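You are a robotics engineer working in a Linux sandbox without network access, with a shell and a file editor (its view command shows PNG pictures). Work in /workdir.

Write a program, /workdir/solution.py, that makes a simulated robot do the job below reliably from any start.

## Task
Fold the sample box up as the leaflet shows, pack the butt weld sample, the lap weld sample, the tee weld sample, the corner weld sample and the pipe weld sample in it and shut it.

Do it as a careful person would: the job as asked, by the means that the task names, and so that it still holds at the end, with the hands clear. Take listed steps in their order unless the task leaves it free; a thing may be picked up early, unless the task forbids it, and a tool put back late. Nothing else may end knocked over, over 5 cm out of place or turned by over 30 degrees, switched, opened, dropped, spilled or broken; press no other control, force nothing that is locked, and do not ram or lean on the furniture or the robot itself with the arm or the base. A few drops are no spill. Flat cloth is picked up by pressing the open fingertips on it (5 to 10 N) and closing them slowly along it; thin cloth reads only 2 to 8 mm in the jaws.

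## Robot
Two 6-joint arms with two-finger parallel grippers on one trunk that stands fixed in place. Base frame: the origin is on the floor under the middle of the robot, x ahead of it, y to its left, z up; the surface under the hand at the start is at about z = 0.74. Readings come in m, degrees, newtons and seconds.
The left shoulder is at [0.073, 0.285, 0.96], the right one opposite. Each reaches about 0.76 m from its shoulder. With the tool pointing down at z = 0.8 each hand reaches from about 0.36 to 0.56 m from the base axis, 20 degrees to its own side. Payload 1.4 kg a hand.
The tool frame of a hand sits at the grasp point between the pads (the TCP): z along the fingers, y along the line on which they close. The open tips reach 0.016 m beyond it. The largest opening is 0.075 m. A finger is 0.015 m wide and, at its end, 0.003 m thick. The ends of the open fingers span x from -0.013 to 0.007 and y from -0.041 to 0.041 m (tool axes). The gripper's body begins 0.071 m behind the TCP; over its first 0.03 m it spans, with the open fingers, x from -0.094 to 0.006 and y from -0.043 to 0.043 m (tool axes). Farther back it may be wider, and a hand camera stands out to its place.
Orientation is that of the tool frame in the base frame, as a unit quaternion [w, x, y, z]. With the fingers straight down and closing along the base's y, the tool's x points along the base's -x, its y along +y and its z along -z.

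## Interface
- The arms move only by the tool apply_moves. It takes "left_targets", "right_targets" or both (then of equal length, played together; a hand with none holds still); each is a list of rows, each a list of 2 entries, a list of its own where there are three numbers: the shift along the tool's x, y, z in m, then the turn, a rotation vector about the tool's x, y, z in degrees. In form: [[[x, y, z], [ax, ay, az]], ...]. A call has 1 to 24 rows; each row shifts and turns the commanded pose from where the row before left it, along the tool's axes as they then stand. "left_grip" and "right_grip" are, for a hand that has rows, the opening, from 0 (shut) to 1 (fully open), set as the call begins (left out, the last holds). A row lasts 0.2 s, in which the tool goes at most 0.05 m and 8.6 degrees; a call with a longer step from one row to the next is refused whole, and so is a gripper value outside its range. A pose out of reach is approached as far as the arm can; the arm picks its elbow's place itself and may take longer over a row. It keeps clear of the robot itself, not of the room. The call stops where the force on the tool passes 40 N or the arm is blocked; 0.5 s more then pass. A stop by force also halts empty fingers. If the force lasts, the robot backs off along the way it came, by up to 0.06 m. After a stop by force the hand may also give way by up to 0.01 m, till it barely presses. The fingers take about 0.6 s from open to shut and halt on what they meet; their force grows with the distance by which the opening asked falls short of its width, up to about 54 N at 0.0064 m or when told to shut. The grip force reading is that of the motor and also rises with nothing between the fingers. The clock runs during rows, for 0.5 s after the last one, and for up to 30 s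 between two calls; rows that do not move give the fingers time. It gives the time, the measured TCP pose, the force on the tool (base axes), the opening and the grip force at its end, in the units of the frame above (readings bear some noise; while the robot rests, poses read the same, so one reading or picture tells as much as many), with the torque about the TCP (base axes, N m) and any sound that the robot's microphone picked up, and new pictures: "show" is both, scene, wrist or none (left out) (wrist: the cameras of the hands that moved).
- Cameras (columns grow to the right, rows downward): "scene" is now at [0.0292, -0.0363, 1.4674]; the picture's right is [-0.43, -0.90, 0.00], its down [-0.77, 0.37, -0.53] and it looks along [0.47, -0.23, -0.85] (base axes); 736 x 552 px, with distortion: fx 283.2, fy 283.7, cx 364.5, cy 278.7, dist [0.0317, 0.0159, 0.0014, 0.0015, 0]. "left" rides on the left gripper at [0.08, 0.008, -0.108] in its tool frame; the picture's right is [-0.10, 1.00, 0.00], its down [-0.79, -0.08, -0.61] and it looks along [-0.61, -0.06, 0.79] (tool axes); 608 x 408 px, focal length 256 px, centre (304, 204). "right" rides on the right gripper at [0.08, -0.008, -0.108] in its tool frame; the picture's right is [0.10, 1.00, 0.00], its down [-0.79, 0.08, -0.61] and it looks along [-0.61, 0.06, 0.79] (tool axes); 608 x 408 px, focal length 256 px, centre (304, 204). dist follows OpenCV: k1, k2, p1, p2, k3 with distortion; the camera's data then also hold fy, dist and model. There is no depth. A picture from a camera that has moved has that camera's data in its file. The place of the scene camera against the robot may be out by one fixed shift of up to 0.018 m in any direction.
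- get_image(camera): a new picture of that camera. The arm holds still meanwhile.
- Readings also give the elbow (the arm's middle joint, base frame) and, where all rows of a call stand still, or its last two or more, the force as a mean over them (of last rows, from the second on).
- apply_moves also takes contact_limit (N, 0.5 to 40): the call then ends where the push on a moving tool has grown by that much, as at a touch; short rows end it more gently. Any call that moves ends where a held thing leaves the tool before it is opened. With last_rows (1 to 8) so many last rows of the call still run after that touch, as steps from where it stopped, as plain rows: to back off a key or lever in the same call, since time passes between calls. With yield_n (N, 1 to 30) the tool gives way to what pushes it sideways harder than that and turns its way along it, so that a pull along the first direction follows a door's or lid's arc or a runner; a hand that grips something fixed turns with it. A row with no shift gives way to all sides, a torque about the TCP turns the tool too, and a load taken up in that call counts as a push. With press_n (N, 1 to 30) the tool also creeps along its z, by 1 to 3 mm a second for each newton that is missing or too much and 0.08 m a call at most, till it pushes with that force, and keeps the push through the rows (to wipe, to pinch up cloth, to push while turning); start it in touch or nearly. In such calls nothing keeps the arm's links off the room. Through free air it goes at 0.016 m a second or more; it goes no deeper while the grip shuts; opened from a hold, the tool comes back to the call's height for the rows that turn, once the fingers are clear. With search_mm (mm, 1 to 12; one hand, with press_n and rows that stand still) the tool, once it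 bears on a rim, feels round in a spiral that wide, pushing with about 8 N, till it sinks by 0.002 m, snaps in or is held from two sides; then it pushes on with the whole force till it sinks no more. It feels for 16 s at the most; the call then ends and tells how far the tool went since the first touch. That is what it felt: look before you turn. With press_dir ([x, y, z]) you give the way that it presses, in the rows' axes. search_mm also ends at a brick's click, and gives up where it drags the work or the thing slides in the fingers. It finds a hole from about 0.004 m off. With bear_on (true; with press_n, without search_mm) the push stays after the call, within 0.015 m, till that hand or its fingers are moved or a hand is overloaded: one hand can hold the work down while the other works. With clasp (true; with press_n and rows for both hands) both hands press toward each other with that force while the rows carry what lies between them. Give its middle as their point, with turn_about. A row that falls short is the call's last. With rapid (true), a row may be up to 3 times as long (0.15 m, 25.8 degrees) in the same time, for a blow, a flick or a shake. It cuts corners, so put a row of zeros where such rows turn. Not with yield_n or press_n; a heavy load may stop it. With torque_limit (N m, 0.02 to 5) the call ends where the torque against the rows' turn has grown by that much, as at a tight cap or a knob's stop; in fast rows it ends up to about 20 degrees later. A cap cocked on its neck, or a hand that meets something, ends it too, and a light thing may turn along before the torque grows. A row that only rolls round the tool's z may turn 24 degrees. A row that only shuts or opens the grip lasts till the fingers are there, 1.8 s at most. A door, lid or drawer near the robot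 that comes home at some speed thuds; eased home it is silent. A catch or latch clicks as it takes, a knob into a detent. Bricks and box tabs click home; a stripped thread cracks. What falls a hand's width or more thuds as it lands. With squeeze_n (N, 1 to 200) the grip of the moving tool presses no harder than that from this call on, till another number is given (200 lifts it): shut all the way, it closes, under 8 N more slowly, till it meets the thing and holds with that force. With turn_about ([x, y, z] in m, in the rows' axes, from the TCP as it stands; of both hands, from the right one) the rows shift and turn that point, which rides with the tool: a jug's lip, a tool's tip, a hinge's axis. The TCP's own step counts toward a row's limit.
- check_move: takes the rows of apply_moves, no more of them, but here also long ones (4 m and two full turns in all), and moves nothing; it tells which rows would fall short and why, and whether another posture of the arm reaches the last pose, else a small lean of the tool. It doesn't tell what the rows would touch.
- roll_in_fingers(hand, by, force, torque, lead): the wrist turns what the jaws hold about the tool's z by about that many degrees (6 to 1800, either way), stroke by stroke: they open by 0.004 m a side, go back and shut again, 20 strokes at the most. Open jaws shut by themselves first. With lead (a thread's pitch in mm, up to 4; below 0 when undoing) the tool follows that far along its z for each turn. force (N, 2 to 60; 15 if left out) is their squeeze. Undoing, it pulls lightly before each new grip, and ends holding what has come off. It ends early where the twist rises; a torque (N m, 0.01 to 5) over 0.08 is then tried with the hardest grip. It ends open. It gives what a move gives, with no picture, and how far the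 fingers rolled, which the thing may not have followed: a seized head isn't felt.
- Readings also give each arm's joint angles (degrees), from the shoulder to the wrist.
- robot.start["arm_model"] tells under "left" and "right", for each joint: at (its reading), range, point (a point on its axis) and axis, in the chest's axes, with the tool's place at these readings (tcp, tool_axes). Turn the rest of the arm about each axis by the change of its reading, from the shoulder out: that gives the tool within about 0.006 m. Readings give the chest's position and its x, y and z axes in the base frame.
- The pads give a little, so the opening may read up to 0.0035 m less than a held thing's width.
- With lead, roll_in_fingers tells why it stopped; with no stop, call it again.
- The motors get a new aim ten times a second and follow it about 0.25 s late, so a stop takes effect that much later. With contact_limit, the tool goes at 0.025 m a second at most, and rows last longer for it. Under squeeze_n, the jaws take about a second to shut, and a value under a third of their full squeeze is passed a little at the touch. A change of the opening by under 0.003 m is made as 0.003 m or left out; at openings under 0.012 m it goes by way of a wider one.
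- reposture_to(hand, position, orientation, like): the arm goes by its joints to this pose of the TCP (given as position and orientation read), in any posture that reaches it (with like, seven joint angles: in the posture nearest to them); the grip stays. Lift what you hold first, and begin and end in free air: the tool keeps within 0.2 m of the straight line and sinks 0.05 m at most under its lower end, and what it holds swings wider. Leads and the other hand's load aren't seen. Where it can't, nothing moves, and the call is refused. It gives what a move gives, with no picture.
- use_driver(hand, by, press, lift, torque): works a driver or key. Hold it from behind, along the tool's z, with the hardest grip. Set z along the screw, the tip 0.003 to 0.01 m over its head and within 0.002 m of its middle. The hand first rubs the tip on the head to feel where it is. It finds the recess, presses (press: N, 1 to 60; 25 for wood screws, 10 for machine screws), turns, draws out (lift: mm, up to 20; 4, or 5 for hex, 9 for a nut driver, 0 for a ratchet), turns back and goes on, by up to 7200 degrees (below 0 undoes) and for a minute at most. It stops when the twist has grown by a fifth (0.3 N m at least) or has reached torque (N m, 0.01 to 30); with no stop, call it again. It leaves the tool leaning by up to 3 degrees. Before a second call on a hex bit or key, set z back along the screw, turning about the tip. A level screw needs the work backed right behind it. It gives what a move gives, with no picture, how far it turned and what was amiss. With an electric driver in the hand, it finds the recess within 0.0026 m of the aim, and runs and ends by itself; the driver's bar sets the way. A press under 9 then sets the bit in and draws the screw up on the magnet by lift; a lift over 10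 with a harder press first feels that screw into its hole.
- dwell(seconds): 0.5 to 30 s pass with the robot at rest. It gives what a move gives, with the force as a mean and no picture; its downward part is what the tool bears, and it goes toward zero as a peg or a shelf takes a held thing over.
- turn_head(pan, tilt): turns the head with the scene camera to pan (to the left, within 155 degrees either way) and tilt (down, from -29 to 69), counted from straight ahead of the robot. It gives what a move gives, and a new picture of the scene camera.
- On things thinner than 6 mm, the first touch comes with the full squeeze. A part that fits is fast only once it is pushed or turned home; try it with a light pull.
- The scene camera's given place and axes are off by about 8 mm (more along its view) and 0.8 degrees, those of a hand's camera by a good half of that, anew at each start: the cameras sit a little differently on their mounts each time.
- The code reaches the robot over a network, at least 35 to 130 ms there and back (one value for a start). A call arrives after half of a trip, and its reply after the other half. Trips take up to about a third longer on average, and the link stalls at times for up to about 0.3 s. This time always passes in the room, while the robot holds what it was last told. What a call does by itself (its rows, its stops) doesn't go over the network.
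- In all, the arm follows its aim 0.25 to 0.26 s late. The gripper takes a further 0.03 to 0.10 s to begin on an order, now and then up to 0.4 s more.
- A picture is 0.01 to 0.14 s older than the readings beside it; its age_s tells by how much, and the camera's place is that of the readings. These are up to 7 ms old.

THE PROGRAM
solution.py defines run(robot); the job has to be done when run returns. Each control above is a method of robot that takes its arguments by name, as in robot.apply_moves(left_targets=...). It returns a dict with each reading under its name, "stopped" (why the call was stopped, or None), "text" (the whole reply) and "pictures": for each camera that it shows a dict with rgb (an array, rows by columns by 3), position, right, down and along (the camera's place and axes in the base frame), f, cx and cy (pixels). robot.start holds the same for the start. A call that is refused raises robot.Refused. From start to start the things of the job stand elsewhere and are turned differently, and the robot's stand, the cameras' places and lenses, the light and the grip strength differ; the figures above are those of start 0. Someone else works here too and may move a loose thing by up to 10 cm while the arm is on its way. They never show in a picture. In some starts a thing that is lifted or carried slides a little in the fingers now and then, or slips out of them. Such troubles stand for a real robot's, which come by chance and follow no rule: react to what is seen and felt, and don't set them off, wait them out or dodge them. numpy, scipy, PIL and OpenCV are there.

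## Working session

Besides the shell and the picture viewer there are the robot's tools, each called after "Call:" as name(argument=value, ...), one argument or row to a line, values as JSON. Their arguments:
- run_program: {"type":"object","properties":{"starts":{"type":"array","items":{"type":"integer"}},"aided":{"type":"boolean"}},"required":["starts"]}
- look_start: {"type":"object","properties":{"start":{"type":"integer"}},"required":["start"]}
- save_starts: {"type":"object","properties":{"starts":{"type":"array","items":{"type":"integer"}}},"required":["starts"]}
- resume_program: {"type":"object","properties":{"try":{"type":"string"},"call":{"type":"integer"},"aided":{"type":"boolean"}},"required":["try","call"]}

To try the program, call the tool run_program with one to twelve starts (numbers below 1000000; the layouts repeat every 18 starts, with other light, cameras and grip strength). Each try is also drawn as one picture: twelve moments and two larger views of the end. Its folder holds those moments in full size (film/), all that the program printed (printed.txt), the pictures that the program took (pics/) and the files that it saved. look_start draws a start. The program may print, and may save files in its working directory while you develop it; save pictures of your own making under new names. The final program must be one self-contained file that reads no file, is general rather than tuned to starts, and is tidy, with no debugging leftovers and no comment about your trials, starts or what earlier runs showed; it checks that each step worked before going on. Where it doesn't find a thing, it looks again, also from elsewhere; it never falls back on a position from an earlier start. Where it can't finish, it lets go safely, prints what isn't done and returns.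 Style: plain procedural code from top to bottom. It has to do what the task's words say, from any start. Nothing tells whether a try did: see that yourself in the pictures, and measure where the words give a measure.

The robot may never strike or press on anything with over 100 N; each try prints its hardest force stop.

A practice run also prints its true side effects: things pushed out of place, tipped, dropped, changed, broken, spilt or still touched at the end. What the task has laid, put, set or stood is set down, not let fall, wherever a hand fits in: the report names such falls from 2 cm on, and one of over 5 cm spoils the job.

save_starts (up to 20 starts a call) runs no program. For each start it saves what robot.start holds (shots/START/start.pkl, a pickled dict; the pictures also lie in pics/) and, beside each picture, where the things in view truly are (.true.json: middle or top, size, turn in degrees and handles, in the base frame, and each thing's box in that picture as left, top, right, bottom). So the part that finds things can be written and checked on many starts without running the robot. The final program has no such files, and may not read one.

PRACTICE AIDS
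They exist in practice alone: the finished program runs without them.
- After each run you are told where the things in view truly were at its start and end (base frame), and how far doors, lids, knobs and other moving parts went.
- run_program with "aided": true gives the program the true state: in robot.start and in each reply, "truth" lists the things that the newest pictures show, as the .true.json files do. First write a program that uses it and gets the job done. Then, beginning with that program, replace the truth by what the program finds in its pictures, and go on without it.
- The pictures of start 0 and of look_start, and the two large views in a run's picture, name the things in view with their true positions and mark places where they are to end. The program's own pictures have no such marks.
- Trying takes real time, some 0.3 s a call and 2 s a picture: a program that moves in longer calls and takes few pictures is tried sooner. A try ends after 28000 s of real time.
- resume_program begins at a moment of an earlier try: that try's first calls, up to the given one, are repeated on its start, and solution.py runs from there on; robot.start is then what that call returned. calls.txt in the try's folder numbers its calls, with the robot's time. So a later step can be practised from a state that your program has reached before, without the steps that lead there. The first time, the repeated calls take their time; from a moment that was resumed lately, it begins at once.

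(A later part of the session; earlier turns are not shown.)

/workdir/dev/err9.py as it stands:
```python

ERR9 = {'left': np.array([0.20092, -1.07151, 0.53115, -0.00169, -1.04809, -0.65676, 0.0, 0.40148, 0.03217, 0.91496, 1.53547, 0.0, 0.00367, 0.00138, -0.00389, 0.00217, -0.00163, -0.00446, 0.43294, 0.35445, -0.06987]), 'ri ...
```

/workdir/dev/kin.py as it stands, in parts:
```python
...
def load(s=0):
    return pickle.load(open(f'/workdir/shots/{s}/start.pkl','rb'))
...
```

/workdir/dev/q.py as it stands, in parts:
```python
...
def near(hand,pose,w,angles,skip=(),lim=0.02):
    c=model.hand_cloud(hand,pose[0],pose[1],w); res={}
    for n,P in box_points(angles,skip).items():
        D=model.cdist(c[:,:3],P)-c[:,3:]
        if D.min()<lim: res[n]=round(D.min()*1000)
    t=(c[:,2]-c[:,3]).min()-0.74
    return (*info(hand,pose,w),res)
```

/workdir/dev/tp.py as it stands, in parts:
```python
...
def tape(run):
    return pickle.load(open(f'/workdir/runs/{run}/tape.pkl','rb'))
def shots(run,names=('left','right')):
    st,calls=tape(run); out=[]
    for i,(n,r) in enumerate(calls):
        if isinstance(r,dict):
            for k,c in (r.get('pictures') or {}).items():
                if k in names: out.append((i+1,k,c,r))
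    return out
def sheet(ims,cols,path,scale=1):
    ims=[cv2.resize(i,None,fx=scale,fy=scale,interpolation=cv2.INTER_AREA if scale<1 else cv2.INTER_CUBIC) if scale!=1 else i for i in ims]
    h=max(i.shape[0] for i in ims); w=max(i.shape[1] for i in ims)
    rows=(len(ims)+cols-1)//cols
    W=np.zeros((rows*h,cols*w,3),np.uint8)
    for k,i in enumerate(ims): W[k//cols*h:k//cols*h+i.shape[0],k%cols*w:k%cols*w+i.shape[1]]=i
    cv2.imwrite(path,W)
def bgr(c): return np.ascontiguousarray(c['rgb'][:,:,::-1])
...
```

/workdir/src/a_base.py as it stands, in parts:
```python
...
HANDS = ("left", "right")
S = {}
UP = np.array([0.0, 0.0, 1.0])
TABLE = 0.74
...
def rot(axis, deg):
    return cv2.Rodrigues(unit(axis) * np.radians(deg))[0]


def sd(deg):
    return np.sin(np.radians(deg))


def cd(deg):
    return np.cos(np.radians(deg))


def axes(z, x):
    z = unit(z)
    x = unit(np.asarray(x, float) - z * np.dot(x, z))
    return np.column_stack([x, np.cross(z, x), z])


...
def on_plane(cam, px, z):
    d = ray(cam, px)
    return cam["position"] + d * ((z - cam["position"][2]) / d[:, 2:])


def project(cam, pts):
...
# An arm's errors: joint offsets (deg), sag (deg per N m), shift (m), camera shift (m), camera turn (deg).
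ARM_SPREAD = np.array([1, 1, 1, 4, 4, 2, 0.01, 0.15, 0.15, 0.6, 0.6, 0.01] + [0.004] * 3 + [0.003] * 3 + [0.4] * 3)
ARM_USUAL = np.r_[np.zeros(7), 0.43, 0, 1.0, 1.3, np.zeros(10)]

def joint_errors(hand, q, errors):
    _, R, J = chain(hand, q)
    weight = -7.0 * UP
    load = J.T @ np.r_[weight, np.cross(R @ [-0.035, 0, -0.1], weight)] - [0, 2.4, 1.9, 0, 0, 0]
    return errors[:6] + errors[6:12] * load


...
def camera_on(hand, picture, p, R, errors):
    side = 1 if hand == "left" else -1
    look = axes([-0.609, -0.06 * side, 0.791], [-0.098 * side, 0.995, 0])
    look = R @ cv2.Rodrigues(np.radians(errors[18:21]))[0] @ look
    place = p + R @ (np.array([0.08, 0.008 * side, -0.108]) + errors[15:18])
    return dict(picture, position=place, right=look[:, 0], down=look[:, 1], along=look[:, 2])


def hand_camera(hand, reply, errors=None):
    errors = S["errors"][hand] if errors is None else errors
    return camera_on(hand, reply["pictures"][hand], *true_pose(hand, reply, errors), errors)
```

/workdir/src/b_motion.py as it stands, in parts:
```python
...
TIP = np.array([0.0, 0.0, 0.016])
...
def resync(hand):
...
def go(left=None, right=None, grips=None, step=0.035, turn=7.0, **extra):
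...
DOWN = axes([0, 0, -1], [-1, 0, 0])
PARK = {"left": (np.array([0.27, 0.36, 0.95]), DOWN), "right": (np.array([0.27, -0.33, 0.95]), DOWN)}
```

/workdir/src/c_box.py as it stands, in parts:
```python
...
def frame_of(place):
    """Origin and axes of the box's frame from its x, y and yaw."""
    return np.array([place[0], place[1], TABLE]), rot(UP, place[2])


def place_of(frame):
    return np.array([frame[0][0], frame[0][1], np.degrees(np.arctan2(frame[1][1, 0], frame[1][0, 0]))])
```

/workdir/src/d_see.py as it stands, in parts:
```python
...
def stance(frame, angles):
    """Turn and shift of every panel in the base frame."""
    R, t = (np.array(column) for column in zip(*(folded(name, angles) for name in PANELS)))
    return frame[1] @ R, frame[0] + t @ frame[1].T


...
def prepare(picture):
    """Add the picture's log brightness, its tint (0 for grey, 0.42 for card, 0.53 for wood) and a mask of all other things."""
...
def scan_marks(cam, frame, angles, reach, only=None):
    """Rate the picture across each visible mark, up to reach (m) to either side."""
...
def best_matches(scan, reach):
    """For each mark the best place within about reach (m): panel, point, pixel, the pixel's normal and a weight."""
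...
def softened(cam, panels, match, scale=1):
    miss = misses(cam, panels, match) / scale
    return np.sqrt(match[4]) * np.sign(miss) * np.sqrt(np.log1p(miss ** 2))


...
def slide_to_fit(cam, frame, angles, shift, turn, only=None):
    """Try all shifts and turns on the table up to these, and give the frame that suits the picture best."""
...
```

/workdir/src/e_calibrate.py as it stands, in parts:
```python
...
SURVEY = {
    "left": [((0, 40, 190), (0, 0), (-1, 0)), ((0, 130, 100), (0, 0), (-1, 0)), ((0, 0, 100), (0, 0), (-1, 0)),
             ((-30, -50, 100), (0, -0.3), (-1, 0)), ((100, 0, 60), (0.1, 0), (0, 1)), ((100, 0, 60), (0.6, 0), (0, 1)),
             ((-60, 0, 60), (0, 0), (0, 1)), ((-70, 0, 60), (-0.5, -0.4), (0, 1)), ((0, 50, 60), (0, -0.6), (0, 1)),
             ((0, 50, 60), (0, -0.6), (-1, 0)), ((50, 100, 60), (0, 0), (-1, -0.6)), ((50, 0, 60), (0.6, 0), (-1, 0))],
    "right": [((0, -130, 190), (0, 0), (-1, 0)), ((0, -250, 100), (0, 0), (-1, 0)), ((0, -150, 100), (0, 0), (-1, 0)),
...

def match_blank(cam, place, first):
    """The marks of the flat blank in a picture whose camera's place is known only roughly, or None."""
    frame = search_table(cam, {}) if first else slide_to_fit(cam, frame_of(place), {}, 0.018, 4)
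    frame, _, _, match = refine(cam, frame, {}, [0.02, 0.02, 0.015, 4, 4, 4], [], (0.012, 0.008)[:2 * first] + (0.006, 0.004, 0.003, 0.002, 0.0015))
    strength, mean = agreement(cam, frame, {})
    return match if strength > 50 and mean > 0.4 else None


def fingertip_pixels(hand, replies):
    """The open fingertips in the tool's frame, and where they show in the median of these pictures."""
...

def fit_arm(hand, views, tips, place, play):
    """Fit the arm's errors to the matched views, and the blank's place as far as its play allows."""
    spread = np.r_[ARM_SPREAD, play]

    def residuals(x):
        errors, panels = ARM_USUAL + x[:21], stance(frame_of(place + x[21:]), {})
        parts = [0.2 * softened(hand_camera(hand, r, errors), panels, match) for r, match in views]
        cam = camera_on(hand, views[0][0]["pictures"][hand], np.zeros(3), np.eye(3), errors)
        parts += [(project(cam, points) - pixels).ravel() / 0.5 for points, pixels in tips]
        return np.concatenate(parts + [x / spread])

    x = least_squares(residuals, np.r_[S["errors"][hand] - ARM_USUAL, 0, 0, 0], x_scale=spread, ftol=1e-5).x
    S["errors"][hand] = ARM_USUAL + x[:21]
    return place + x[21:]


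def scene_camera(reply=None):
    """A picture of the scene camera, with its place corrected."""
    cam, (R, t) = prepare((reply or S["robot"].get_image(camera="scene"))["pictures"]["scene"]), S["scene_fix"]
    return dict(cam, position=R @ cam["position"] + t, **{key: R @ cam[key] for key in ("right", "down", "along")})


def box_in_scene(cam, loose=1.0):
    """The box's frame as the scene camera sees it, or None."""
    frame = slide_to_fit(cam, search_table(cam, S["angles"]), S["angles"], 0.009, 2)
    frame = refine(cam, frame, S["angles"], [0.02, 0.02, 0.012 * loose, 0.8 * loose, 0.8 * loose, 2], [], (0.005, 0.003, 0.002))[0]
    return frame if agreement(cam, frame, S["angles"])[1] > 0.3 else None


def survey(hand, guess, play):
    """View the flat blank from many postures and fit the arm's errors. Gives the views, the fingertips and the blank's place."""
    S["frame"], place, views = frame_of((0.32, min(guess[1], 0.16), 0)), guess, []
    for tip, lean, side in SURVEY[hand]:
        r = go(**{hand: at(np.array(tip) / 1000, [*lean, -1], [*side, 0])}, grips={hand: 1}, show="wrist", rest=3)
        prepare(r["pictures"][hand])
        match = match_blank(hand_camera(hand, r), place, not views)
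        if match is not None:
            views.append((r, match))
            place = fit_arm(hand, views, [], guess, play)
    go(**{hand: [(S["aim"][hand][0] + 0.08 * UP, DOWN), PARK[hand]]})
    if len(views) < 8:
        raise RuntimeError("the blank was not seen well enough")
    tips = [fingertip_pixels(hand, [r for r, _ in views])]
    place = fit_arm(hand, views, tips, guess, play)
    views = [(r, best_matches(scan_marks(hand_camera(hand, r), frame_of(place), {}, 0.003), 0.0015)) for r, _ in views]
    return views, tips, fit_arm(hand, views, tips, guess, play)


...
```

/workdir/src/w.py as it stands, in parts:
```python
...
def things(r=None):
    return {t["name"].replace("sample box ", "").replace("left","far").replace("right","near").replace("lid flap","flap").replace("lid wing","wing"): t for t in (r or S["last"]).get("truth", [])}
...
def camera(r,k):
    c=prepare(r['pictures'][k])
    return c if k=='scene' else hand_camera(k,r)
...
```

Call:
run_program(
  starts=[2,12,16],
  aided=true,
)

```text
start 2: the program ran to its end; ended at 161 s after 53 calls; force stops 0; side effects: none; picture: runs/049_start2/film.png
truly, at the start (base frame, m): sample box middle [0.318, 0.052, 0.741], turned 169.0 degrees; butt weld sample middle [0.434, -0.423, 0.754], turned 55.0 degrees; sample box inside top [0.318, 0.05, 0.743], turned 169.0 degrees; lap weld sample middle [0.659, -0.429, 0.753], turned 142.0 degrees; tee weld sample middle [0.752, -0.475, 0.752], turned 72.0 degrees; corner weld sample middle [0.44, -0.549, 0.759], turned -133.0 degrees; pipe weld sample middle [0.389, -0.354, 0.752], turned -157.0 degrees; sample box back wall middle [0.3, -0.047, 0.741], turned to -0.0 degrees (shut 90.0, open 0.0); sample box right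 back ear middle [0.184, -0.024, 0.741], turned to 0.0 degrees (shut 90.0, open 0.0); sample box lid middle [0.282, -0.141, 0.741], turned to -0.0 degrees (shut 90.0, open 0.0); sample box right side middle [0.202, 0.074, 0.741], turned to -0.0 degrees (shut 90.0, open 0.0); sample box right lid wing middle [0.176, -0.124, 0.741], turned to 0.0 degrees (shut 90.0, open 0.0); sample box left back ear middle [0.416, -0.069, 0.741], turned to 0.0 degrees (shut 90.0, open 0.0); sample box left side middle [0.434, 0.03, 0.741], turned to -0.0 degrees (shut 90.0, open 0.0); sample box left lid wing middle [0.386, -0.164, 0.741], turned to 0.0 degrees (shut 90.0, open 0.0); sample box lid flap middle [0.265, -0.23, 0.741], turned to 0.0 degrees (shut 90.0, open 0.0)
truly, at the end (base frame, m): sample box middle [0.318, 0.052, 0.741], turned 169.0 degrees; butt weld sample middle [0.434, -0.423, 0.754], turned 55.0 degrees; sample box inside top [0.318, 0.05, 0.743], turned 169.0 degrees; lap weld sample middle [0.659, -0.429, 0.753], turned 142.0 degrees; tee weld sample middle [0.752, -0.475, 0.752], turned 72.0 degrees; corner weld sample middle [0.44, -0.549, 0.759], turned -133.0 degrees; pipe weld sample middle [0.389, -0.354, 0.752], turned -157.0 degrees; sample box lid flap middle [0.265, -0.23, 0.741], turned to 0.0 degrees (shut 90.0, open 0.0); sample box inner wall middle [0.348, 0.209, 0.741], turned to -0.0 degrees (shut 90.0, open 0.0); sample box lid middle [0.282, -0.141, 0.741], turned to -0.0 degrees (shut 90.0, open 0.0); sample box right front ear middle [0.221, 0.172, 0.741], turned to -0.0 degrees (shut 90.0, open 0.0); sample box wall top middle [0.343, 0.18, 0.741], turned to -0.0 degrees (shut 90.0, open 0.0); stop pin middle [0.5, 0.384, 0.774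], turned -90.0 degrees; sample box left lid wing middle [0.386, -0.164, 0.741], turned to 0.0 degrees (shut 90.0, open 0.0); stop pin middle [0.5, 0.44, 0.774], turned -90.0 degrees; sample box front wall middle [0.337, 0.151, 0.741], turned to -0.0 degrees (shut 90.0, open 0.0)
truly, parts that move: sample box back wall turns from 90 (shut) to 0 (open) degrees: -0 at the start, -0 to -0 on the way, -0 at the end; sample box right back ear turns from 90 (shut) to 0 (open) degrees: 0 at the start, 0 to 0 on the way, 0 at the end; sample box lid turns from 90 (shut) to 0 (open) degrees: -0 at the start, -0 to -0 on the way, -0 at the end; sample box right side turns from 90 (shut) to 0 (open) degrees: -0 at the start, -0 to -0 on the way, -0 at the end; sample box right lid wing turns from 90 (shut) to 0 (open) degrees: 0 at the start, 0 to 0 on the way, 0 at the end; sample box left back ear turns from 90 (shut) to 0 (open) degrees: 0 at the start, 0 to 0 on the way, 0 at the end; sample box left side turns from 90 (shut) to 0 (open) degrees: -0 at the start, -0 to -0 on the way, -0 at the end; sample box left lid wing turns from 90 (shut) to 0 (open) degrees: 0 at the start, 0 to 0 on the way, 0 at the end
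[cal] #30 t=111 box=(315,51,-10.9) err=(-3,-1,-0.2)
left [-0.4 -1.2  1.1 -1.8  0.6  0.9  0.   0.5 -0.   1.1  1.4 -0. ] [-5.4 -3.4 -1.  -6.8  0.7  7.7]
right [-0.4 -1.6  2.3 -0.1 -0.2 -2.8  0.   0.5 -0.   0.8  1.3  0. ] [ 5.1  4.2 -0.7 -1.3  2.8 -3.1]
butt 34 10
butt 35 10
lap 38 25
lap 39 35
tee 42 40
tee 43 55
corner 46 10
corner 47 10
pipe 50 10
pipe 51 10

start 12: the program ran to its end; ended at 155 s after 53 calls; force stops 0; side effects: none; picture: runs/049_start12/film.png
truly, at the start (base frame, m): sample box middle [0.331, 0.124, 0.741], turned 179.0 degrees; butt weld sample middle [0.455, -0.154, 0.748], turned 76.0 degrees; sample box inside top [0.331, 0.122, 0.743], turned 179.0 degrees; lap weld sample middle [0.621, -0.252, 0.748], turned 47.0 degrees; tee weld sample middle [0.526, -0.311, 0.762], turned -101.0 degrees; corner weld sample middle [0.342, -0.204, 0.754], turned -65.0 degrees; pipe weld sample middle [0.495, -0.408, 0.758], turned 102.0 degrees; sample box back wall middle [0.329, 0.023, 0.741], turned to -0.0 degrees (shut 90.0, open 0.0); sample box right back ear middle [0.211, 0.027, 0.741], turned to 0.0 degrees (shut 90.0, open 0.0); sample box right side middle [0.213, 0.127, 0.741], turned to -0.0 degrees (shut 90.0, open 0.0); sample box left back ear middle [0.447, 0.021, 0.741], turned to 0.0 degrees (shut 90.0, open 0.0); sample box lid middle [0.326, -0.073, 0.742], turned to 0.0 degrees (shut 90.0, open 0.0); sample box left side middle [0.449, 0.121, 0.741], turned to 0.0 degrees (shut 90.0, open 0.0); sample box front wall middle [0.334, 0.224, 0.741], turned to 0.0 degrees (shut 90.0, open 0.0); sample box right lid wing middle [0.219, -0.073, 0.742], turned to 0.0 degrees (shut 90.0, open 0.0); sample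 box lid flap middle [0.324, -0.163, 0.742], turned to -0.1 degrees (shut 90.0, open 0.0)
truly, at the end (base frame, m): sample box middle [0.331, 0.124, 0.741], turned 179.0 degrees; butt weld sample middle [0.455, -0.154, 0.748], turned 76.0 degrees; sample box inside top [0.331, 0.122, 0.743], turned 179.0 degrees; lap weld sample middle [0.621, -0.252, 0.748], turned 47.0 degrees; tee weld sample middle [0.526, -0.311, 0.762], turned -101.0 degrees; corner weld sample middle [0.342, -0.204, 0.754], turned -65.0 degrees; pipe weld sample middle [0.495, -0.408, 0.758], turned 102.0 degrees; sample box inner wall middle [0.335, 0.284, 0.741], turned to 0.0 degrees (shut 90.0, open 0.0); sample box wall top middle [0.334, 0.254, 0.741], turned to 0.0 degrees (shut 90.0, open 0.0); sample box right front ear middle [0.216, 0.227, 0.741], turned to -0.0 degrees (shut 90.0, open 0.0); sample box front wall middle [0.334, 0.224, 0.741], turned to 0.0 degrees (shut 90.0, open 0.0); sample box lid flap middle [0.324, -0.163, 0.742], turned to -0.1 degrees (shut 90.0, open 0.0); sample box right side middle [0.213, 0.127, 0.741], turned to -0.0 degrees (shut 90.0, open 0.0); sample box left front ear middle [0.452, 0.221, 0.741], turned to 0.0 degrees (shut 90.0, open 0.0); locking pin middle [0.488, 0.225, 0.769], turned 0.0 degrees; sample box right lid wing middle [0.219, -0.073, 0.742], turned to 0.0 degrees (shut 90.0, open 0.0)
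truly, parts that move: sample box back wall turns from 90 (shut) to 0 (open) degrees: -0 at the start, -0 to -0 on the way, -0 at the end; sample box right back ear turns from 90 (shut) to 0 (open) degrees: 0 at the start, 0 to 0 on the way, 0 at the end; sample box right side turns from 90 (shut) to 0 (open) degrees: -0 at the start, -0 to -0 on the way, -0 at the end; sample box left back ear turns from 90 (shut) to 0 (open) degrees: 0 at the start, 0 to 0 on the way, 0 at the end; sample box lid turns from 90 (shut) to 0 (open) degrees: 0 at the start, 0 to 0 on the way, 0 at the end; sample box left side turns from 90 (shut) to 0 (open) degrees: 0 at the start, 0 to 0 on the way, 0 at the end; sample box front wall turns from 90 (shut) to 0 (open) degrees: 0 at the start, 0 to 0 on the way, 0 at the end; sample box right lid wing turns from 90 (shut) to 0 (open) degrees: 0 at the start, 0 to 0 on the way, 0 at the end
[cal] #30 t=107 box=(340,118,-2.3) err=(9,-6,-1.3)
left [ 0.6 -1.3  1.3 -5.3 -3.7  1.6 -0.   0.5 -0.1  0.8  1.2  0. ] [-6.6 -4.2  1.5 -5.6  0.1 -1.7]
right [-0.9 -1.3  1.6 -1.  -0.7 -0.9 -0.   0.5 -0.   0.7  1.3  0. ] [ 3.1  2.3 -1.6 -2.3  1.  -2.9]
butt 34 10
butt 35 10
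lap 38 20
lap 39 20
tee 42 10
tee 43 10
corner 46 10
corner 47 10
pipe 50 10
pipe 51 10

start 16: the program ran to its end; ended at 152 s after 53 calls; force stops 0; side effects: none; picture: runs/049_start16/film.png
truly, at the start (base frame, m): sample box middle [0.29, 0.104, 0.742], turned -178.0 degrees; butt weld sample middle [0.501, -0.141, 0.748], turned 129.0 degrees; sample box inside top [0.29, 0.102, 0.743], turned -178.0 degrees; lap weld sample middle [0.273, -0.221, 0.75], turned 156.0 degrees; tee weld sample middle [0.563, -0.362, 0.762], turned -113.0 degrees; corner weld sample middle [0.386, -0.313, 0.758], turned -40.0 degrees; pipe weld sample middle [0.348, -0.184, 0.755], turned 122.0 degrees; sample box back wall middle [0.293, 0.003, 0.742], turned to -0.0 degrees (shut 90.0, open 0.0); sample box right back ear middle [0.175, 0.001, 0.742], turned to 0.0 degrees (shut 90.0, open 0.0); sample box right side middle [0.172, 0.101, 0.742], turned to 0.0 degrees (shut 90.0, open 0.0); sample box lid flap middle [0.299, -0.183, 0.741], turned to -0.1 degrees (shut 90.0, open 0.0); sample box lid middle [0.296, -0.092, 0.741], turned to 0.0 degrees (shut 90.0, open 0.0); sample box left back ear middle [0.411, 0.007, 0.742], turned to 0.0 degrees (shut 90.0, open 0.0); sample box left side middle [0.408, 0.107, 0.742], turned to -0.0 degrees (shut 90.0, open 0.0); sample box right lid wing middle [0.189, -0.099, 0.742], turned to 0.0 degrees (shut 90.0, open 0.0); sample box front wall middle [0.287, 0.205, 0.742], turned to 0.0 degrees (shut 90.0, open 0.0)
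truly, at the end (base frame, m): sample box middle [0.29, 0.104, 0.742], turned -178.0 degrees; butt weld sample middle [0.501, -0.141, 0.748], turned 129.0 degrees; sample box inside top [0.29, 0.102, 0.743], turned -178.0 degrees; lap weld sample middle [0.273, -0.221, 0.75], turned 156.0 degrees; tee weld sample middle [0.563, -0.362, 0.762], turned -113.0 degrees; corner weld sample middle [0.386, -0.313, 0.758], turned -40.0 degrees; pipe weld sample middle [0.348, -0.184, 0.755], turned 122.0 degrees; sample box inner wall middle [0.286, 0.264, 0.741], turned to 0.0 degrees (shut 90.0, open 0.0); sample box wall top middle [0.287, 0.235, 0.741], turned to 0.0 degrees (shut 90.0, open 0.0); sample box lid flap middle [0.299, -0.183, 0.741], turned to -0.1 degrees (shut 90.0, open 0.0); sample box front wall middle [0.287, 0.205, 0.742], turned to 0.0 degrees (shut 90.0, open 0.0); sample box right front ear middle [0.169, 0.201, 0.742], turned to 0.0 degrees (shut 90.0, open 0.0); sample box left front ear middle [0.405, 0.207, 0.742], turned to -0.0 degrees (shut 90.0, open 0.0); locking pin middle [0.488, 0.225, 0.769], turned 0.0 degrees; sample box lid middle [0.296, -0.092, 0.741], turned to 0.0 degrees (shut 90.0, open 0.0); sample box right lid wing middle [0.189, -0.099, 0.742], turned to 0.0 degrees (shut 90.0, open 0.0)
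truly, parts that move: sample box back wall turns from 90 (shut) to 0 (open) degrees: -0 at the start, -0 to -0 on the way, -0 at the end; sample box right back ear turns from 90 (shut) to 0 (open) degrees: 0 at the start, 0 to 0 on the way, 0 at the end; sample box right side turns from 90 (shut) to 0 (open) degrees: 0 at the start, 0 to 0 on the way, 0 at the end; sample box lid flap turns from 90 (shut) to 0 (open) degrees: -0.1 at the start, -0.1 to -0.1 on the way, -0.1 at the end; sample box lid turns from 90 (shut) to 0 (open) degrees: 0 at the start, 0 to 0 on the way, 0 at the end; sample box left back ear turns from 90 (shut) to 0 (open) degrees: 0 at the start, 0 to 0 on the way, 0 at the end; sample box left side turns from 90 (shut) to 0 (open) degrees: -0 at the start, -0 to -0 on the way, -0 at the end; sample box right lid wing turns from 90 (shut) to 0 (open) degrees: 0 at the start, 0 to 0 on the way, 0 at the end
[cal] #30 t=104 box=(284,103,2.0) err=(-6,-1,0.1)
left [-0.1 -1.3  1.4 -0.4  0.5 -2.3 -0.   0.5  0.   1.2  1.3 -0. ] [-1.3 -1.2 -1.8 -3.4 -3.1  6.3]
right [-0.2 -1.1  1.8 -0.7  0.7 -1.8  0.   0.5 -0.   0.8  1.4  0. ] [ 1.   1.1 -0.9 -3.7 -1.7  1.6]
butt 34 10
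butt 35 10
lap 38 10
lap 39 10
tee 42 10
tee 43 10
corner 46 10
corner 47 10
pipe 50 10
pipe 51 10
```

```bash
cd /workdir/src && cat > t4.py <<'EOF'
from w import *
data={}
for run in ('049_start2','049_start12','049_start16','024_start9','024_start15'):
    st,calls=tape(run); T=things(st); b=T['sample box']; d=np.array(T['flap']['pivot'][:2])-b['centre'][:2]
    true=np.array([*b['centre'][:2],np.degrees(np.arctan2(d[1],d[0]))+90])
    S['errors']={h:ARM_USUAL for h in HANDS}; S['angles']={}; S['scene_fix']=(np.eye(3),np.zeros(3))
    sc=[r for i,k,c,r in shots(run,('scene',)) if i in (2,3)][-1]; guess=place_of(box_in_scene(scene_camera(sc))); V={}; TP={}
    for hand in HANDS:
        views=[]; place=guess
        for i,k,c,r in shots(run,(hand,))[:12]:
            prepare(c); m=match_blank(hand_camera(hand,r),place,not views)
            if m is None: print('x',end=''); continue
            views.append((r,m)); place=fit_arm(hand,views,[],guess,[.015,.015,1.5])
        TP[hand]=fingertip_pixels(hand,[v[0] for v in views]); place=fit_arm(hand,views,[TP[hand]],guess,[.015,.015,1.5])
        V[hand]=[({k:(v if k!='pictures' else {hand:{a:b for a,b in v[hand].items() if a not in('rgb','log','tint','hidden')}}) for k,v in r.items()},best_matches(scan_marks(hand_camera(hand,r),frame_of(place),{},0.003),0.0015)) for r,_ in views]
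    data[run]=(true,guess,V,TP)
pickle.dump(data,open('/tmp/cal.pkl','wb'))
EOF
cat > t5.py <<'EOF'
from w import *
data=pickle.load(open('/tmp/cal.pkl','rb'))
def joint(guess,V,TP,spread,usual,play):
    sp=np.r_[spread,spread,play]
    def res(x):
        pan=stance(frame_of(guess+x[42:]),{}); parts=[]
        for k,h in enumerate(HANDS):
            e=usual+x[21*k:21*k+21]
            parts+=[0.2*softened(hand_camera(h,r,e),pan,m) for r,m in V[h]]
            parts.append((project(camera_on(h,V[h][0][0]['pictures'][h],np.zeros(3),np.eye(3),e),TP[h][0])-TP[h][1]).ravel()/0.5)
        return np.concatenate(parts+[x/sp])
    f=least_squares(res,np.zeros(45),x_scale=sp,ftol=1e-5); return f.x,f.cost
U=ARM_USUAL.copy(); U[1:3]=-1.1,1.3; U[7:11]=0.5,0,0.95,1.35
for run,(true,guess,V,TP) in data.items():
    o=f'{run} scene {np.round((guess-true)*[1000,1000,1],1)}'
    for sh in (0.004,0.001):
        sp=ARM_SPREAD.copy(); sp[12:14]=sh
        x,c=joint(guess,V,TP,sp,U,[.012,.012,.8]); o+=f' | {np.round((guess+x[42:]-true)*[1000,1000,1],1)} c{c:.0f}'
    x,c=joint(true,V,TP,ARM_SPREAD,U,[1e-5,1e-5,.15]); print(o,'\n    true place:',f'c{c:.0f}',np.round(x[:3],1),np.round(1000*x[12:15],1),np.round(x[21:24],1),np.round(1000*x[33:36],1))
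EOF
python3 t4.py; python3 t5.py; cd ../dev;  python3 tp.py 049_start16 34r 38r 42r 46r 50r 31s
```

```text
x049_start2 scene [ 0.1 15.1  0.2] | [-3.7 -1.8 -0.5] c59 | [-3.7 -5.5 -1.1] c69 
    true place: c60 [-0.2 -0.4  0.2] [-2.6 -3.5 -1.5] [-0.2 -0.8  1.3] [10.1  5.  -1. ]
049_start12 scene [-9.7 -1.4  0.6] | [ 8.9 -5.1 -1. ] c62 | [11.4 -8.5 -1.7] c71 
    true place: c68 [ 1.4 -0.6  0.5] [-16.6  -2.8   1.3] [-0.  -0.7  0.8] [ 1.9  4.6 -2.1]
049_start16 scene [-3.   7.4 -0.2] | [-6.7 -1.1  0. ] c52 | [-6.8 -1.7 -0. ] c53 
    true place: c55 [-0.3 -0.4  0.3] [ 5.5 -0.1 -2.1] [-0.4 -0.4  0.9] [ 6.   3.2 -1.5]
024_start9 scene [ 7.9 -1.5  0.3] | [0.3 1.9 0.6] c65 | [-1.2  3.7  1. ] c66 
    true place: c66 [ 0.2 -0.1 -0.7] [ 3.8  1.  -3.9] [-0.5 -0.7  0.9] [-5.7 -0.3 -3. ]
024_start15 scene [13.4 12.   0.4] | [-4.6 -8.4 -1.3] c69 | [ -3.6 -13.7  -2.4] c75 
    true place: c76 [-0.1  0.1 -0.5] [-5.3  4.2 -1.6] [ 1.   0.3 -0.7] [18.1  4.7 -6.1]
```

View /workdir/v/a.png

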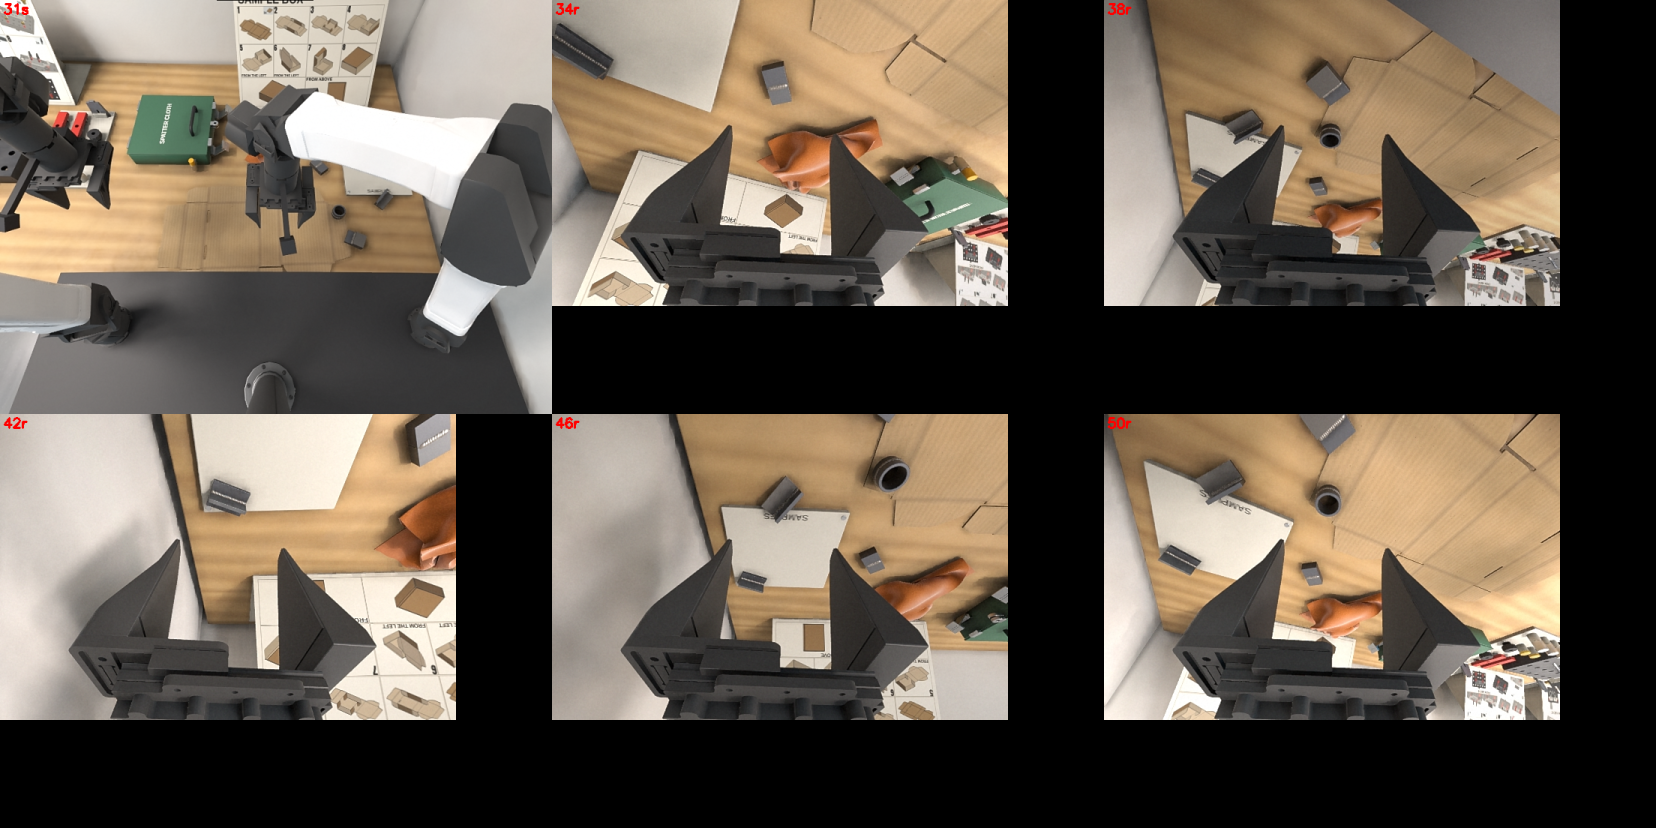

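```bash
cd /workdir/src && cat > t6.py <<'EOF'
from w import *
ims=[]
for n,ids in (('butt',(34,35)),('lap',(38,39)),('tee',(42,43)),('corner',(46,47)),('pipe',(50,51))):
  for run in ('049_start2','049_start12','049_start16'):
    st,calls=tape(run); S.update(pickle.load(open(f'/workdir/runs/{run}/cal.pkl','rb')))
    for i in ids:
        r=calls[i-1][1]; cam=camera(r,'right'); t=things(st)[n+' weld sample']; x,y=project(cam,[t['centre']])[0]
        im=cv2.getRectSubPix(bgr(cam),(96,84),(float(x),float(y))); im=(255*(im/255.)**0.7).astype(np.uint8)
        ims.append(cv2.resize(im,None,fx=2.4,fy=2.4,interpolation=cv2.INTER_CUBIC))
sheet(ims,6,'/workdir/v/a.png')
EOF
python3 t6.py
```

```text
(no output)
```

View /workdir/v/a.png

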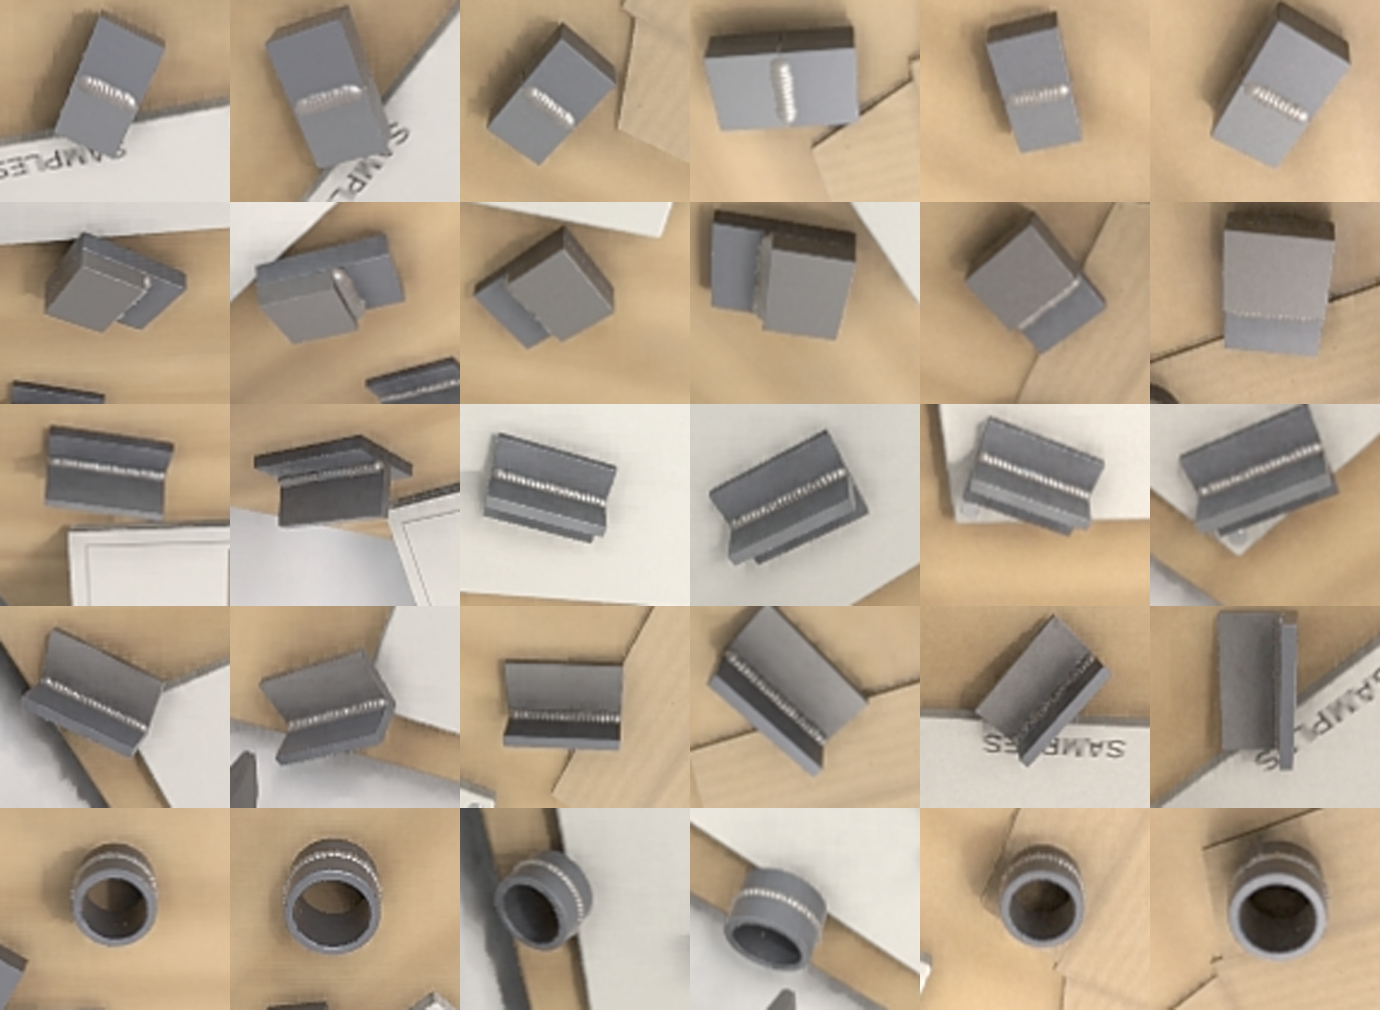

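```bash
cd /workdir/src && python3 - <<'EOF'
s=open('a_base.py').read()
a=s.index('ARM_SPREAD ='); b=s.index('def joint_errors')
s=s[:a]+'''ARM_USUAL = np.r_[0, -0.8, 1.0, 0, 0, 0, 0, 0.5, 0, 0.95, 1.35, 0, np.zeros(9)]
ARM_SPREAD = np.r_[0.7, 0.7, 0.7, 3, 3, 2, 0.01, 0.15, 0.15, 0.5, 0.5, 0.01, 0.008, 0.005, 0.004, [0.004] * 3, [0.4] * 3]


'''+s[b:]
open('a_base.py','w').write(s)
s=open('e_calibrate.py').read()
a=s.index('def fit_arm('); b=s.index('def scene_camera')
s=s[:a]+'''def fit_arms(views, tips, guess):
    """Fit the errors of the arms that have views, and the blank's place, which the scene camera put at guess."""
    spread = np.r_[0.01, 0.01, 0.6, np.tile(ARM_SPREAD, len(views))]

    def residuals(x):
        panels, parts = stance(frame_of(guess + x[:3]), {}), [x / spread]
        for hand, errors in zip(views, ARM_USUAL + x[3:].reshape(-1, 21)):
            parts += [0.2 * softened(hand_camera(hand, r, errors), panels, match) for r, match in views[hand]]
            if hand in tips:
                cam = camera_on(hand, views[hand][0][0]["pictures"][hand], np.zeros(3), np.eye(3), errors)
                parts.append((project(cam, tips[hand][0]) - tips[hand][1]).ravel() / 0.5)
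        return np.concatenate(parts)

    x = np.concatenate([place_of(S["frame"]) - guess] + [S["errors"][hand] - ARM_USUAL for hand in views])
    x = least_squares(residuals, x, x_scale=spread, ftol=1e-5).x
    S["errors"].update(zip(views, ARM_USUAL + x[3:].reshape(-1, 21)))
    S["frame"] = frame_of(guess + x[:3])


'''+s[b:]
a=s.index('def survey(')
s=s[:a]+'''def survey(hand, guess):
    """View the flat blank from many postures, fitting the arm's errors on the way. Gives the replies that showed it well."""
    views, S["frame"] = [], frame_of(guess)
    for tip, lean, side in SURVEY[hand]:
        R = axes([*lean, -1], [*side, 0])
        aim = np.array([0.32, min(guess[1], 0.16), TABLE]) + np.array(tip) / 1000 - R @ TIP, R
        r = go(**{hand: aim}, grips={hand: 1}, show="wrist", rest=3)
        prepare(r["pictures"][hand])
        match = match_blank(hand_camera(hand, r), not views)
        if match is not None:
            views.append((r, match))
            fit_arms({hand: views}, {}, guess)
    go(**{hand: [(aim[0] + 0.08 * UP, DOWN), PARK[hand]]})
    if len(views) < 8:
        raise RuntimeError("the blank was not seen well enough")
    return [(r, best_matches(scan_marks(hand_camera(hand, r), S["frame"], {}, 0.003), 0.0015)) for r, _ in views]


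def calibrate():
    """Use the flat blank as a gauge for both arms and all three cameras."""
    before = box_in_scene(scene_camera())
    if before is None:
        raise RuntimeError("the blank was not found")
    views = {hand: survey(hand, place_of(before)) for hand in HANDS}
    after = box_in_scene(scene_camera())
    if after is None or (abs(place_of(after) - place_of(before)) > [0.004, 0.004, 1]).any():
        raise RuntimeError("the blank moved while it was measured")
    fit_arms(views, {hand: fingertip_pixels(hand, [r for r, _ in views[hand]]) for hand in HANDS}, place_of(after))
    turn = S["frame"][1] @ after[1].T
    S["scene_fix"] = turn, S["frame"][0] - turn @ after[0]
    for hand in HANDS:
        resync(hand)
'''
s=s.replace('def match_blank(cam, place, first)','def match_blank(cam, first)').replace('slide_to_fit(cam, frame_of(place), {}, 0.018, 4)','slide_to_fit(cam, S["frame"], {}, 0.018, 4)')
open('e_calibrate.py','w').write(s)
EOF
cat > f_samples.py <<'EOF'


def block(length, across, up):
    return np.array([[x, y, z] for x in (-length / 2, length / 2) for y in across for z in up]) / 1000


# Each sample as convex parts (x along its length, z up from its foot), then how it is held:
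# where across it (m), how high above its foot, and how wide it is there.
SAMPLES = {
    "butt": ([block(50, (-14, 14), (0, 14))], 0, 0.002, 0.028),
    "lap": ([block(48, (-18, 18), (0, 8)), block(32, (-18, 18), (8, 16)) + [0.008, 0, 0]], 0, 0.002, 0.036),
    "tee": ([block(50, (-18, 18), (0, 4)), block(50, (-2, 2), (4, 24))], 0, 0.009, 0.004),
    "corner": ([block(50, (-14, 14), (0, 4)), block(50, (10, 14), (4, 24))], 0.012, 0.009, 0.004),
    "pipe": ([np.array([[0.017 * cd(a), 0.017 * sd(a), z] for a in range(0, 360, 20) for z in (0, 0.024)])], 0, 0.005, 0.034)}
PLATE = 0.01


def steel_in(cam, span):
    """From 1 where the picture is dark and grey like a sample to -1 elsewhere; span is a sample's length in pixels."""
    red = cv2.GaussianBlur(cam["rgb"][..., 0].astype(np.float32), (0, 0), 0.7)
    ground = cv2.morphologyEx(red, cv2.MORPH_CLOSE, np.ones((int(1.4 * span) | 1,) * 2))
    steel = np.clip(np.minimum((0.72 - red / (ground + 1)) / 0.1, (0.34 - cam["tint"]) / 0.08), -1, 1)
    size = max(3, int(span / 8) | 1)
    for step in (cv2.MORPH_OPEN, cv2.MORPH_CLOSE)[::-1]:
        steel = cv2.morphologyEx(steel, step, cv2.getStructuringElement(cv2.MORPH_ELLIPSE, (size, size)))
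    return steel


def fit_sample(cam, near, reach):
    """The sample whose silhouette best suits the picture within reach (m) of a place: its kind, foot, yaw and the fit's quality."""
    foot = np.array([near[0], near[1], TABLE + PLATE / 2])
    scale = cam["f"] / ((foot - cam["position"]) @ cam["along"])
    half, slack = int(0.045 * scale), int(reach * scale) + 1
    middle = project(cam, foot + 0.01 * UP)[0].round()
    window = cv2.getRectSubPix(steel_in(cam, 0.05 * scale), (2 * (half + slack) + 1,) * 2, tuple(middle))
    rim = cv2.getStructuringElement(cv2.MORPH_ELLIPSE, (2 * max(1, round(0.005 * scale)) + 1,) * 2)

    def trial(kind, yaw):
        mask = np.zeros((2 * half + 1,) * 2, np.uint8)
        for part in SAMPLES[kind][0]:
            pixels = project(cam, foot + part @ rot(UP, yaw).T) - middle + half
            cv2.fillConvexPoly(mask, cv2.convexHull(np.int32(16 * pixels)), 1, shift=4)
        ring = cv2.dilate(mask, rim) - mask
        score = cv2.matchTemplate(window, np.float32(0.5 * mask / mask.sum() - 0.5 * ring / ring.sum()), cv2.TM_CCORR)
        _, quality, _, corner = cv2.minMaxLoc(score)
        return quality, kind, yaw, corner

    quality, kind, yaw, corner = max(trial(kind, yaw) for kind in SAMPLES for yaw in range(0, 1 if kind == "pipe" else 360, 6))
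    pixel = project(cam, foot + 0.01 * UP)[0] + corner - slack
    around = project(cam, on_plane(cam, pixel, foot[2] + 0.01) + [[0.034 * cd(a), 0.034 * sd(a), -0.008] for a in range(0, 360, 10)])
    tints = map_coordinates(cam["tint"], around.T[::-1], order=0, mode="nearest")
    rise = PLATE * np.clip(2 * np.mean(tints < 0.22) - 0.4, 0, 1)
    return dict(kind=kind, foot=on_plane(cam, pixel, TABLE + rise + 0.01)[0] - 0.01 * UP, yaw=yaw, quality=quality)


def spot_samples(cam):
    """All samples that stand out in this picture."""
    span = 0.05 * cam["f"] / (cam["position"][2] - TABLE)
    count, _, stats, centres = cv2.connectedComponentsWithStats((steel_in(cam, span) > 0).astype(np.uint8))
    found = []
    for area, pixel in zip(stats[1:, cv2.CC_STAT_AREA], centres[1:]):
        place = on_plane(cam, pixel, TABLE + 0.015)[0]
        depth = (place - cam["position"]) @ cam["along"]
        if 0.15 < place[0] < 0.9 and -0.75 < place[1] < 0.4 and depth > 0.1 and 0.0004 < area * (depth / cam["f"]) ** 2 < 0.006:
            found.append(fit_sample(cam, place, 0.02))
    return [sample for sample in found if sample["quality"] > 0.5]
EOF
cat > t7.py <<'EOF'
from w import *
def cmp(s,T):
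    n,t=min(((n,t) for n,t in T.items() if n.endswith('weld sample')),key=lambda a:np.linalg.norm(np.array(a[1]['centre'][:2])-s['foot'][:2]))
    d=1000*(s['foot'][:2]-t['centre'][:2]); k=n.split()[0]
    if np.linalg.norm(d)>45: return f"FALSE({s['foot'][0]:.2f},{s['foot'][1]:.2f},q{s['quality']:.2f})",None
    dy=0 if k=='pipe' else (s['yaw']-t['yaw']-(90 if k in('butt','lap') else 0)+90)%180-90
    return f"{k[:3]}{'' if k==s['kind'] else '>'+s['kind'][:3]}({d[0]:.0f},{d[1]:.0f},z{1000*(s['foot'][2]-t['centre'][2]+t['size'][2]/2):.0f},y{dy:.0f},q{s['quality']:.2f})",k
if __name__=='__main__':
  for run in ('049_start2','049_start12','049_start16'):
    st,calls=tape(run); S.update(pickle.load(open(f'/workdir/runs/{run}/cal.pkl','rb'))); T=things(st); t0=time.time()
    print(run,*[cmp(fit_sample(camera(calls[i-1][1],'right'),np.array(T[n+' weld sample']['centre'])+[.01,-.01,0],0.03),T)[0] for n,ids in (('butt',(34,35)),('lap',(38,39)),('tee',(42,43)),('corner',(46,47)),('pipe',(50,51))) for i in ids],round((time.time()-t0)/10,2))
    for i in (30,31,32):
        t0=time.time(); print('   scene',i,*[cmp(s,T)[0] for s in spot_samples(scene_camera(calls[i-1][1]))],round(time.time()-t0,1))
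    for i in (34,38): print('   hand',i,*[cmp(s,T)[0] for s in spot_samples(camera(calls[i-1][1],'right'))])
EOF
python3 t7.py
```

```text
049_start2 but>cor(-5,-2,z-4,y-1,q0.72) but>cor(-5,0,z-3,y-1,q0.70) lap(-5,0,z-2,y2,q0.85) lap(-9,3,z2,y8,q0.81) tee(-18,-0,z2,y6,q0.71) tee(-15,13,z0,y0,q0.75) cor>lap(-3,-7,z-3,y-5,q0.67) cor(-7,-4,z-2,y-11,q0.70) pip(-6,0,z-0,y0,q0.72) pip(-6,-0,z-0,y0,q0.74) 0.23
   scene 30 FALSE(0.74,0.01,q0.61) tee>but(-7,-1,z-0,y-12,q0.79) FALSE(0.69,-0.64,q0.70) lap(-8,-1,z-1,y8,q0.76) FALSE(0.61,0.01,q0.63) FALSE(0.57,0.37,q0.76) pip(-4,-2,z-0,y0,q0.69) FALSE(0.17,-0.44,q0.58) 1.0
   scene 31 tee>but(-7,-1,z-0,y-6,q0.80) FALSE(0.57,0.38,q0.76) pip(-6,-1,z-0,y0,q0.76) FALSE(0.33,0.05,q0.61) FALSE(0.25,-0.04,q0.79) 1.0
   scene 32 FALSE(0.74,0.01,q0.61) tee>but(-7,-1,z-0,y-6,q0.79) lap>cor(-16,7,z2,y14,q0.68) FALSE(0.61,0.01,q0.64) FALSE(0.54,-0.64,q0.56) FALSE(0.57,0.37,q0.76) FALSE(0.37,-0.43,q0.61) FALSE(0.29,-0.23,q0.65) 1.3
   hand 34 pip(-6,-2,z-0,y0,q0.64) cor(-4,-0,z1,y-11,q0.64) but(-2,-4,z-3,y-1,q0.77) lap>but(-14,-1,z-0,y38,q0.80) tee>cor(-20,-0,z1,y6,q0.83)
   hand 38 lap(-4,0,z-2,y2,q0.80) tee>lap(-3,-1,z-0,y0,q0.79)
049_start12 but(5,-9,z-0,y-4,q0.86) but(4,-9,z-0,y2,q0.74) lap(2,-12,z-0,y1,q0.85) lap(3,-13,z-0,y-5,q0.83) tee(-0,-11,z-0,y-1,q0.74) tee>lap(-1,-5,z-0,y-1,q0.81) cor>tee(8,-1,z-2,y-1,q0.91) cor(2,-6,z-2,y-1,q0.85) pip>lap(-3,-19,z4,y0,q0.64) pip>lap(-7,-16,z4,y0,q0.70) 0.22
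   scene 30 FALSE(0.67,-0.66,q0.66) FALSE(0.70,0.16,q0.60) lap>cor(6,-14,z-0,y-5,q0.76) tee>but(-1,-9,z-0,y-1,q0.83) but>cor(10,-10,z-0,y2,q0.82) cor(5,-6,z-2,y-1,q0.82) 0.8
   scene 31 FALSE(0.70,0.16,q0.62) FALSE(0.49,-0.68,q0.56) FALSE(0.42,0.04,q0.56) but>pip(-3,-7,z2,y14,q0.78) cor(5,-7,z-2,y-1,q0.83) FALSE(0.24,-0.06,q0.78) 1.1
   scene 32 FALSE(0.70,0.16,q0.61) lap>cor(5,-13,z-0,y-5,q0.77) but>cor(10,-10,z-0,y2,q0.82) cor(3,-6,z1,y-1,q0.70) FALSE(0.24,-0.24,q0.60) 1.1
   hand 34 tee(0,-10,z-0,y-1,q0.86) but(4,-8,z-0,y2,q0.85) lap(-1,-10,z-0,y7,q0.80)
   hand 38 tee>lap(-0,-4,z-0,y-79,q0.63) lap>tee(6,-11,z-0,y-5,q0.78)
049_start16 but(-4,-1,z-0,y-3,q0.87) but>cor(-3,2,z-0,y-3,q0.63) lap(-3,1,z-2,y0,q0.87) lap(-9,-1,z-2,y-84,q0.42) tee>cor(-10,2,z-0,y-1,q0.69) tee>lap(-7,6,z-0,y-1,q0.74) cor>lap(-1,4,z-2,y4,q0.69) cor>but(-5,0,z-3,y-2,q0.72) pip(-5,1,z-3,y0,q0.65) pip(-5,-1,z-3,y0,q0.65) 0.2
   scene 30 FALSE(0.68,0.18,q0.61) FALSE(0.70,-0.65,q0.65) tee>but(-4,-1,z-1,y5,q0.84) but(-2,-1,z-0,y3,q0.82) cor>but(-0,-5,z-3,y-2,q0.79) pip(-3,-2,z-3,y0,q0.76) lap>cor(-7,-3,z-2,y6,q0.86) 0.7
   scene 31 FALSE(0.68,0.17,q0.64) FALSE(0.73,0.09,q0.57) FALSE(0.34,0.05,q0.61) cor>but(-0,-5,z-3,y-2,q0.78) FALSE(0.26,-0.44,q0.50) pip(-4,-2,z-3,y0,q0.76) FALSE(0.25,-0.05,q0.81) lap(-4,-3,z-2,y0,q0.87) FALSE(0.16,-0.39,q0.50) 1.1
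   scene 32 FALSE(0.68,0.17,q0.61) but(-2,-1,z-0,y3,q0.82) FALSE(0.37,-0.44,q0.59) pip(-3,-1,z-3,y0,q0.69) lap>cor(-27,-9,z1,y-72,q0.54) 0.8
   hand 34 tee>cor(-13,8,z-0,y5,q0.71) but(-5,-1,z-0,y3,q0.84)
   hand 38 lap(-3,2,z-2,y0,q0.83) pip(-6,-0,z-3,y0,q0.78) but>cor(-0,3,z-0,y3,q0.74)
```

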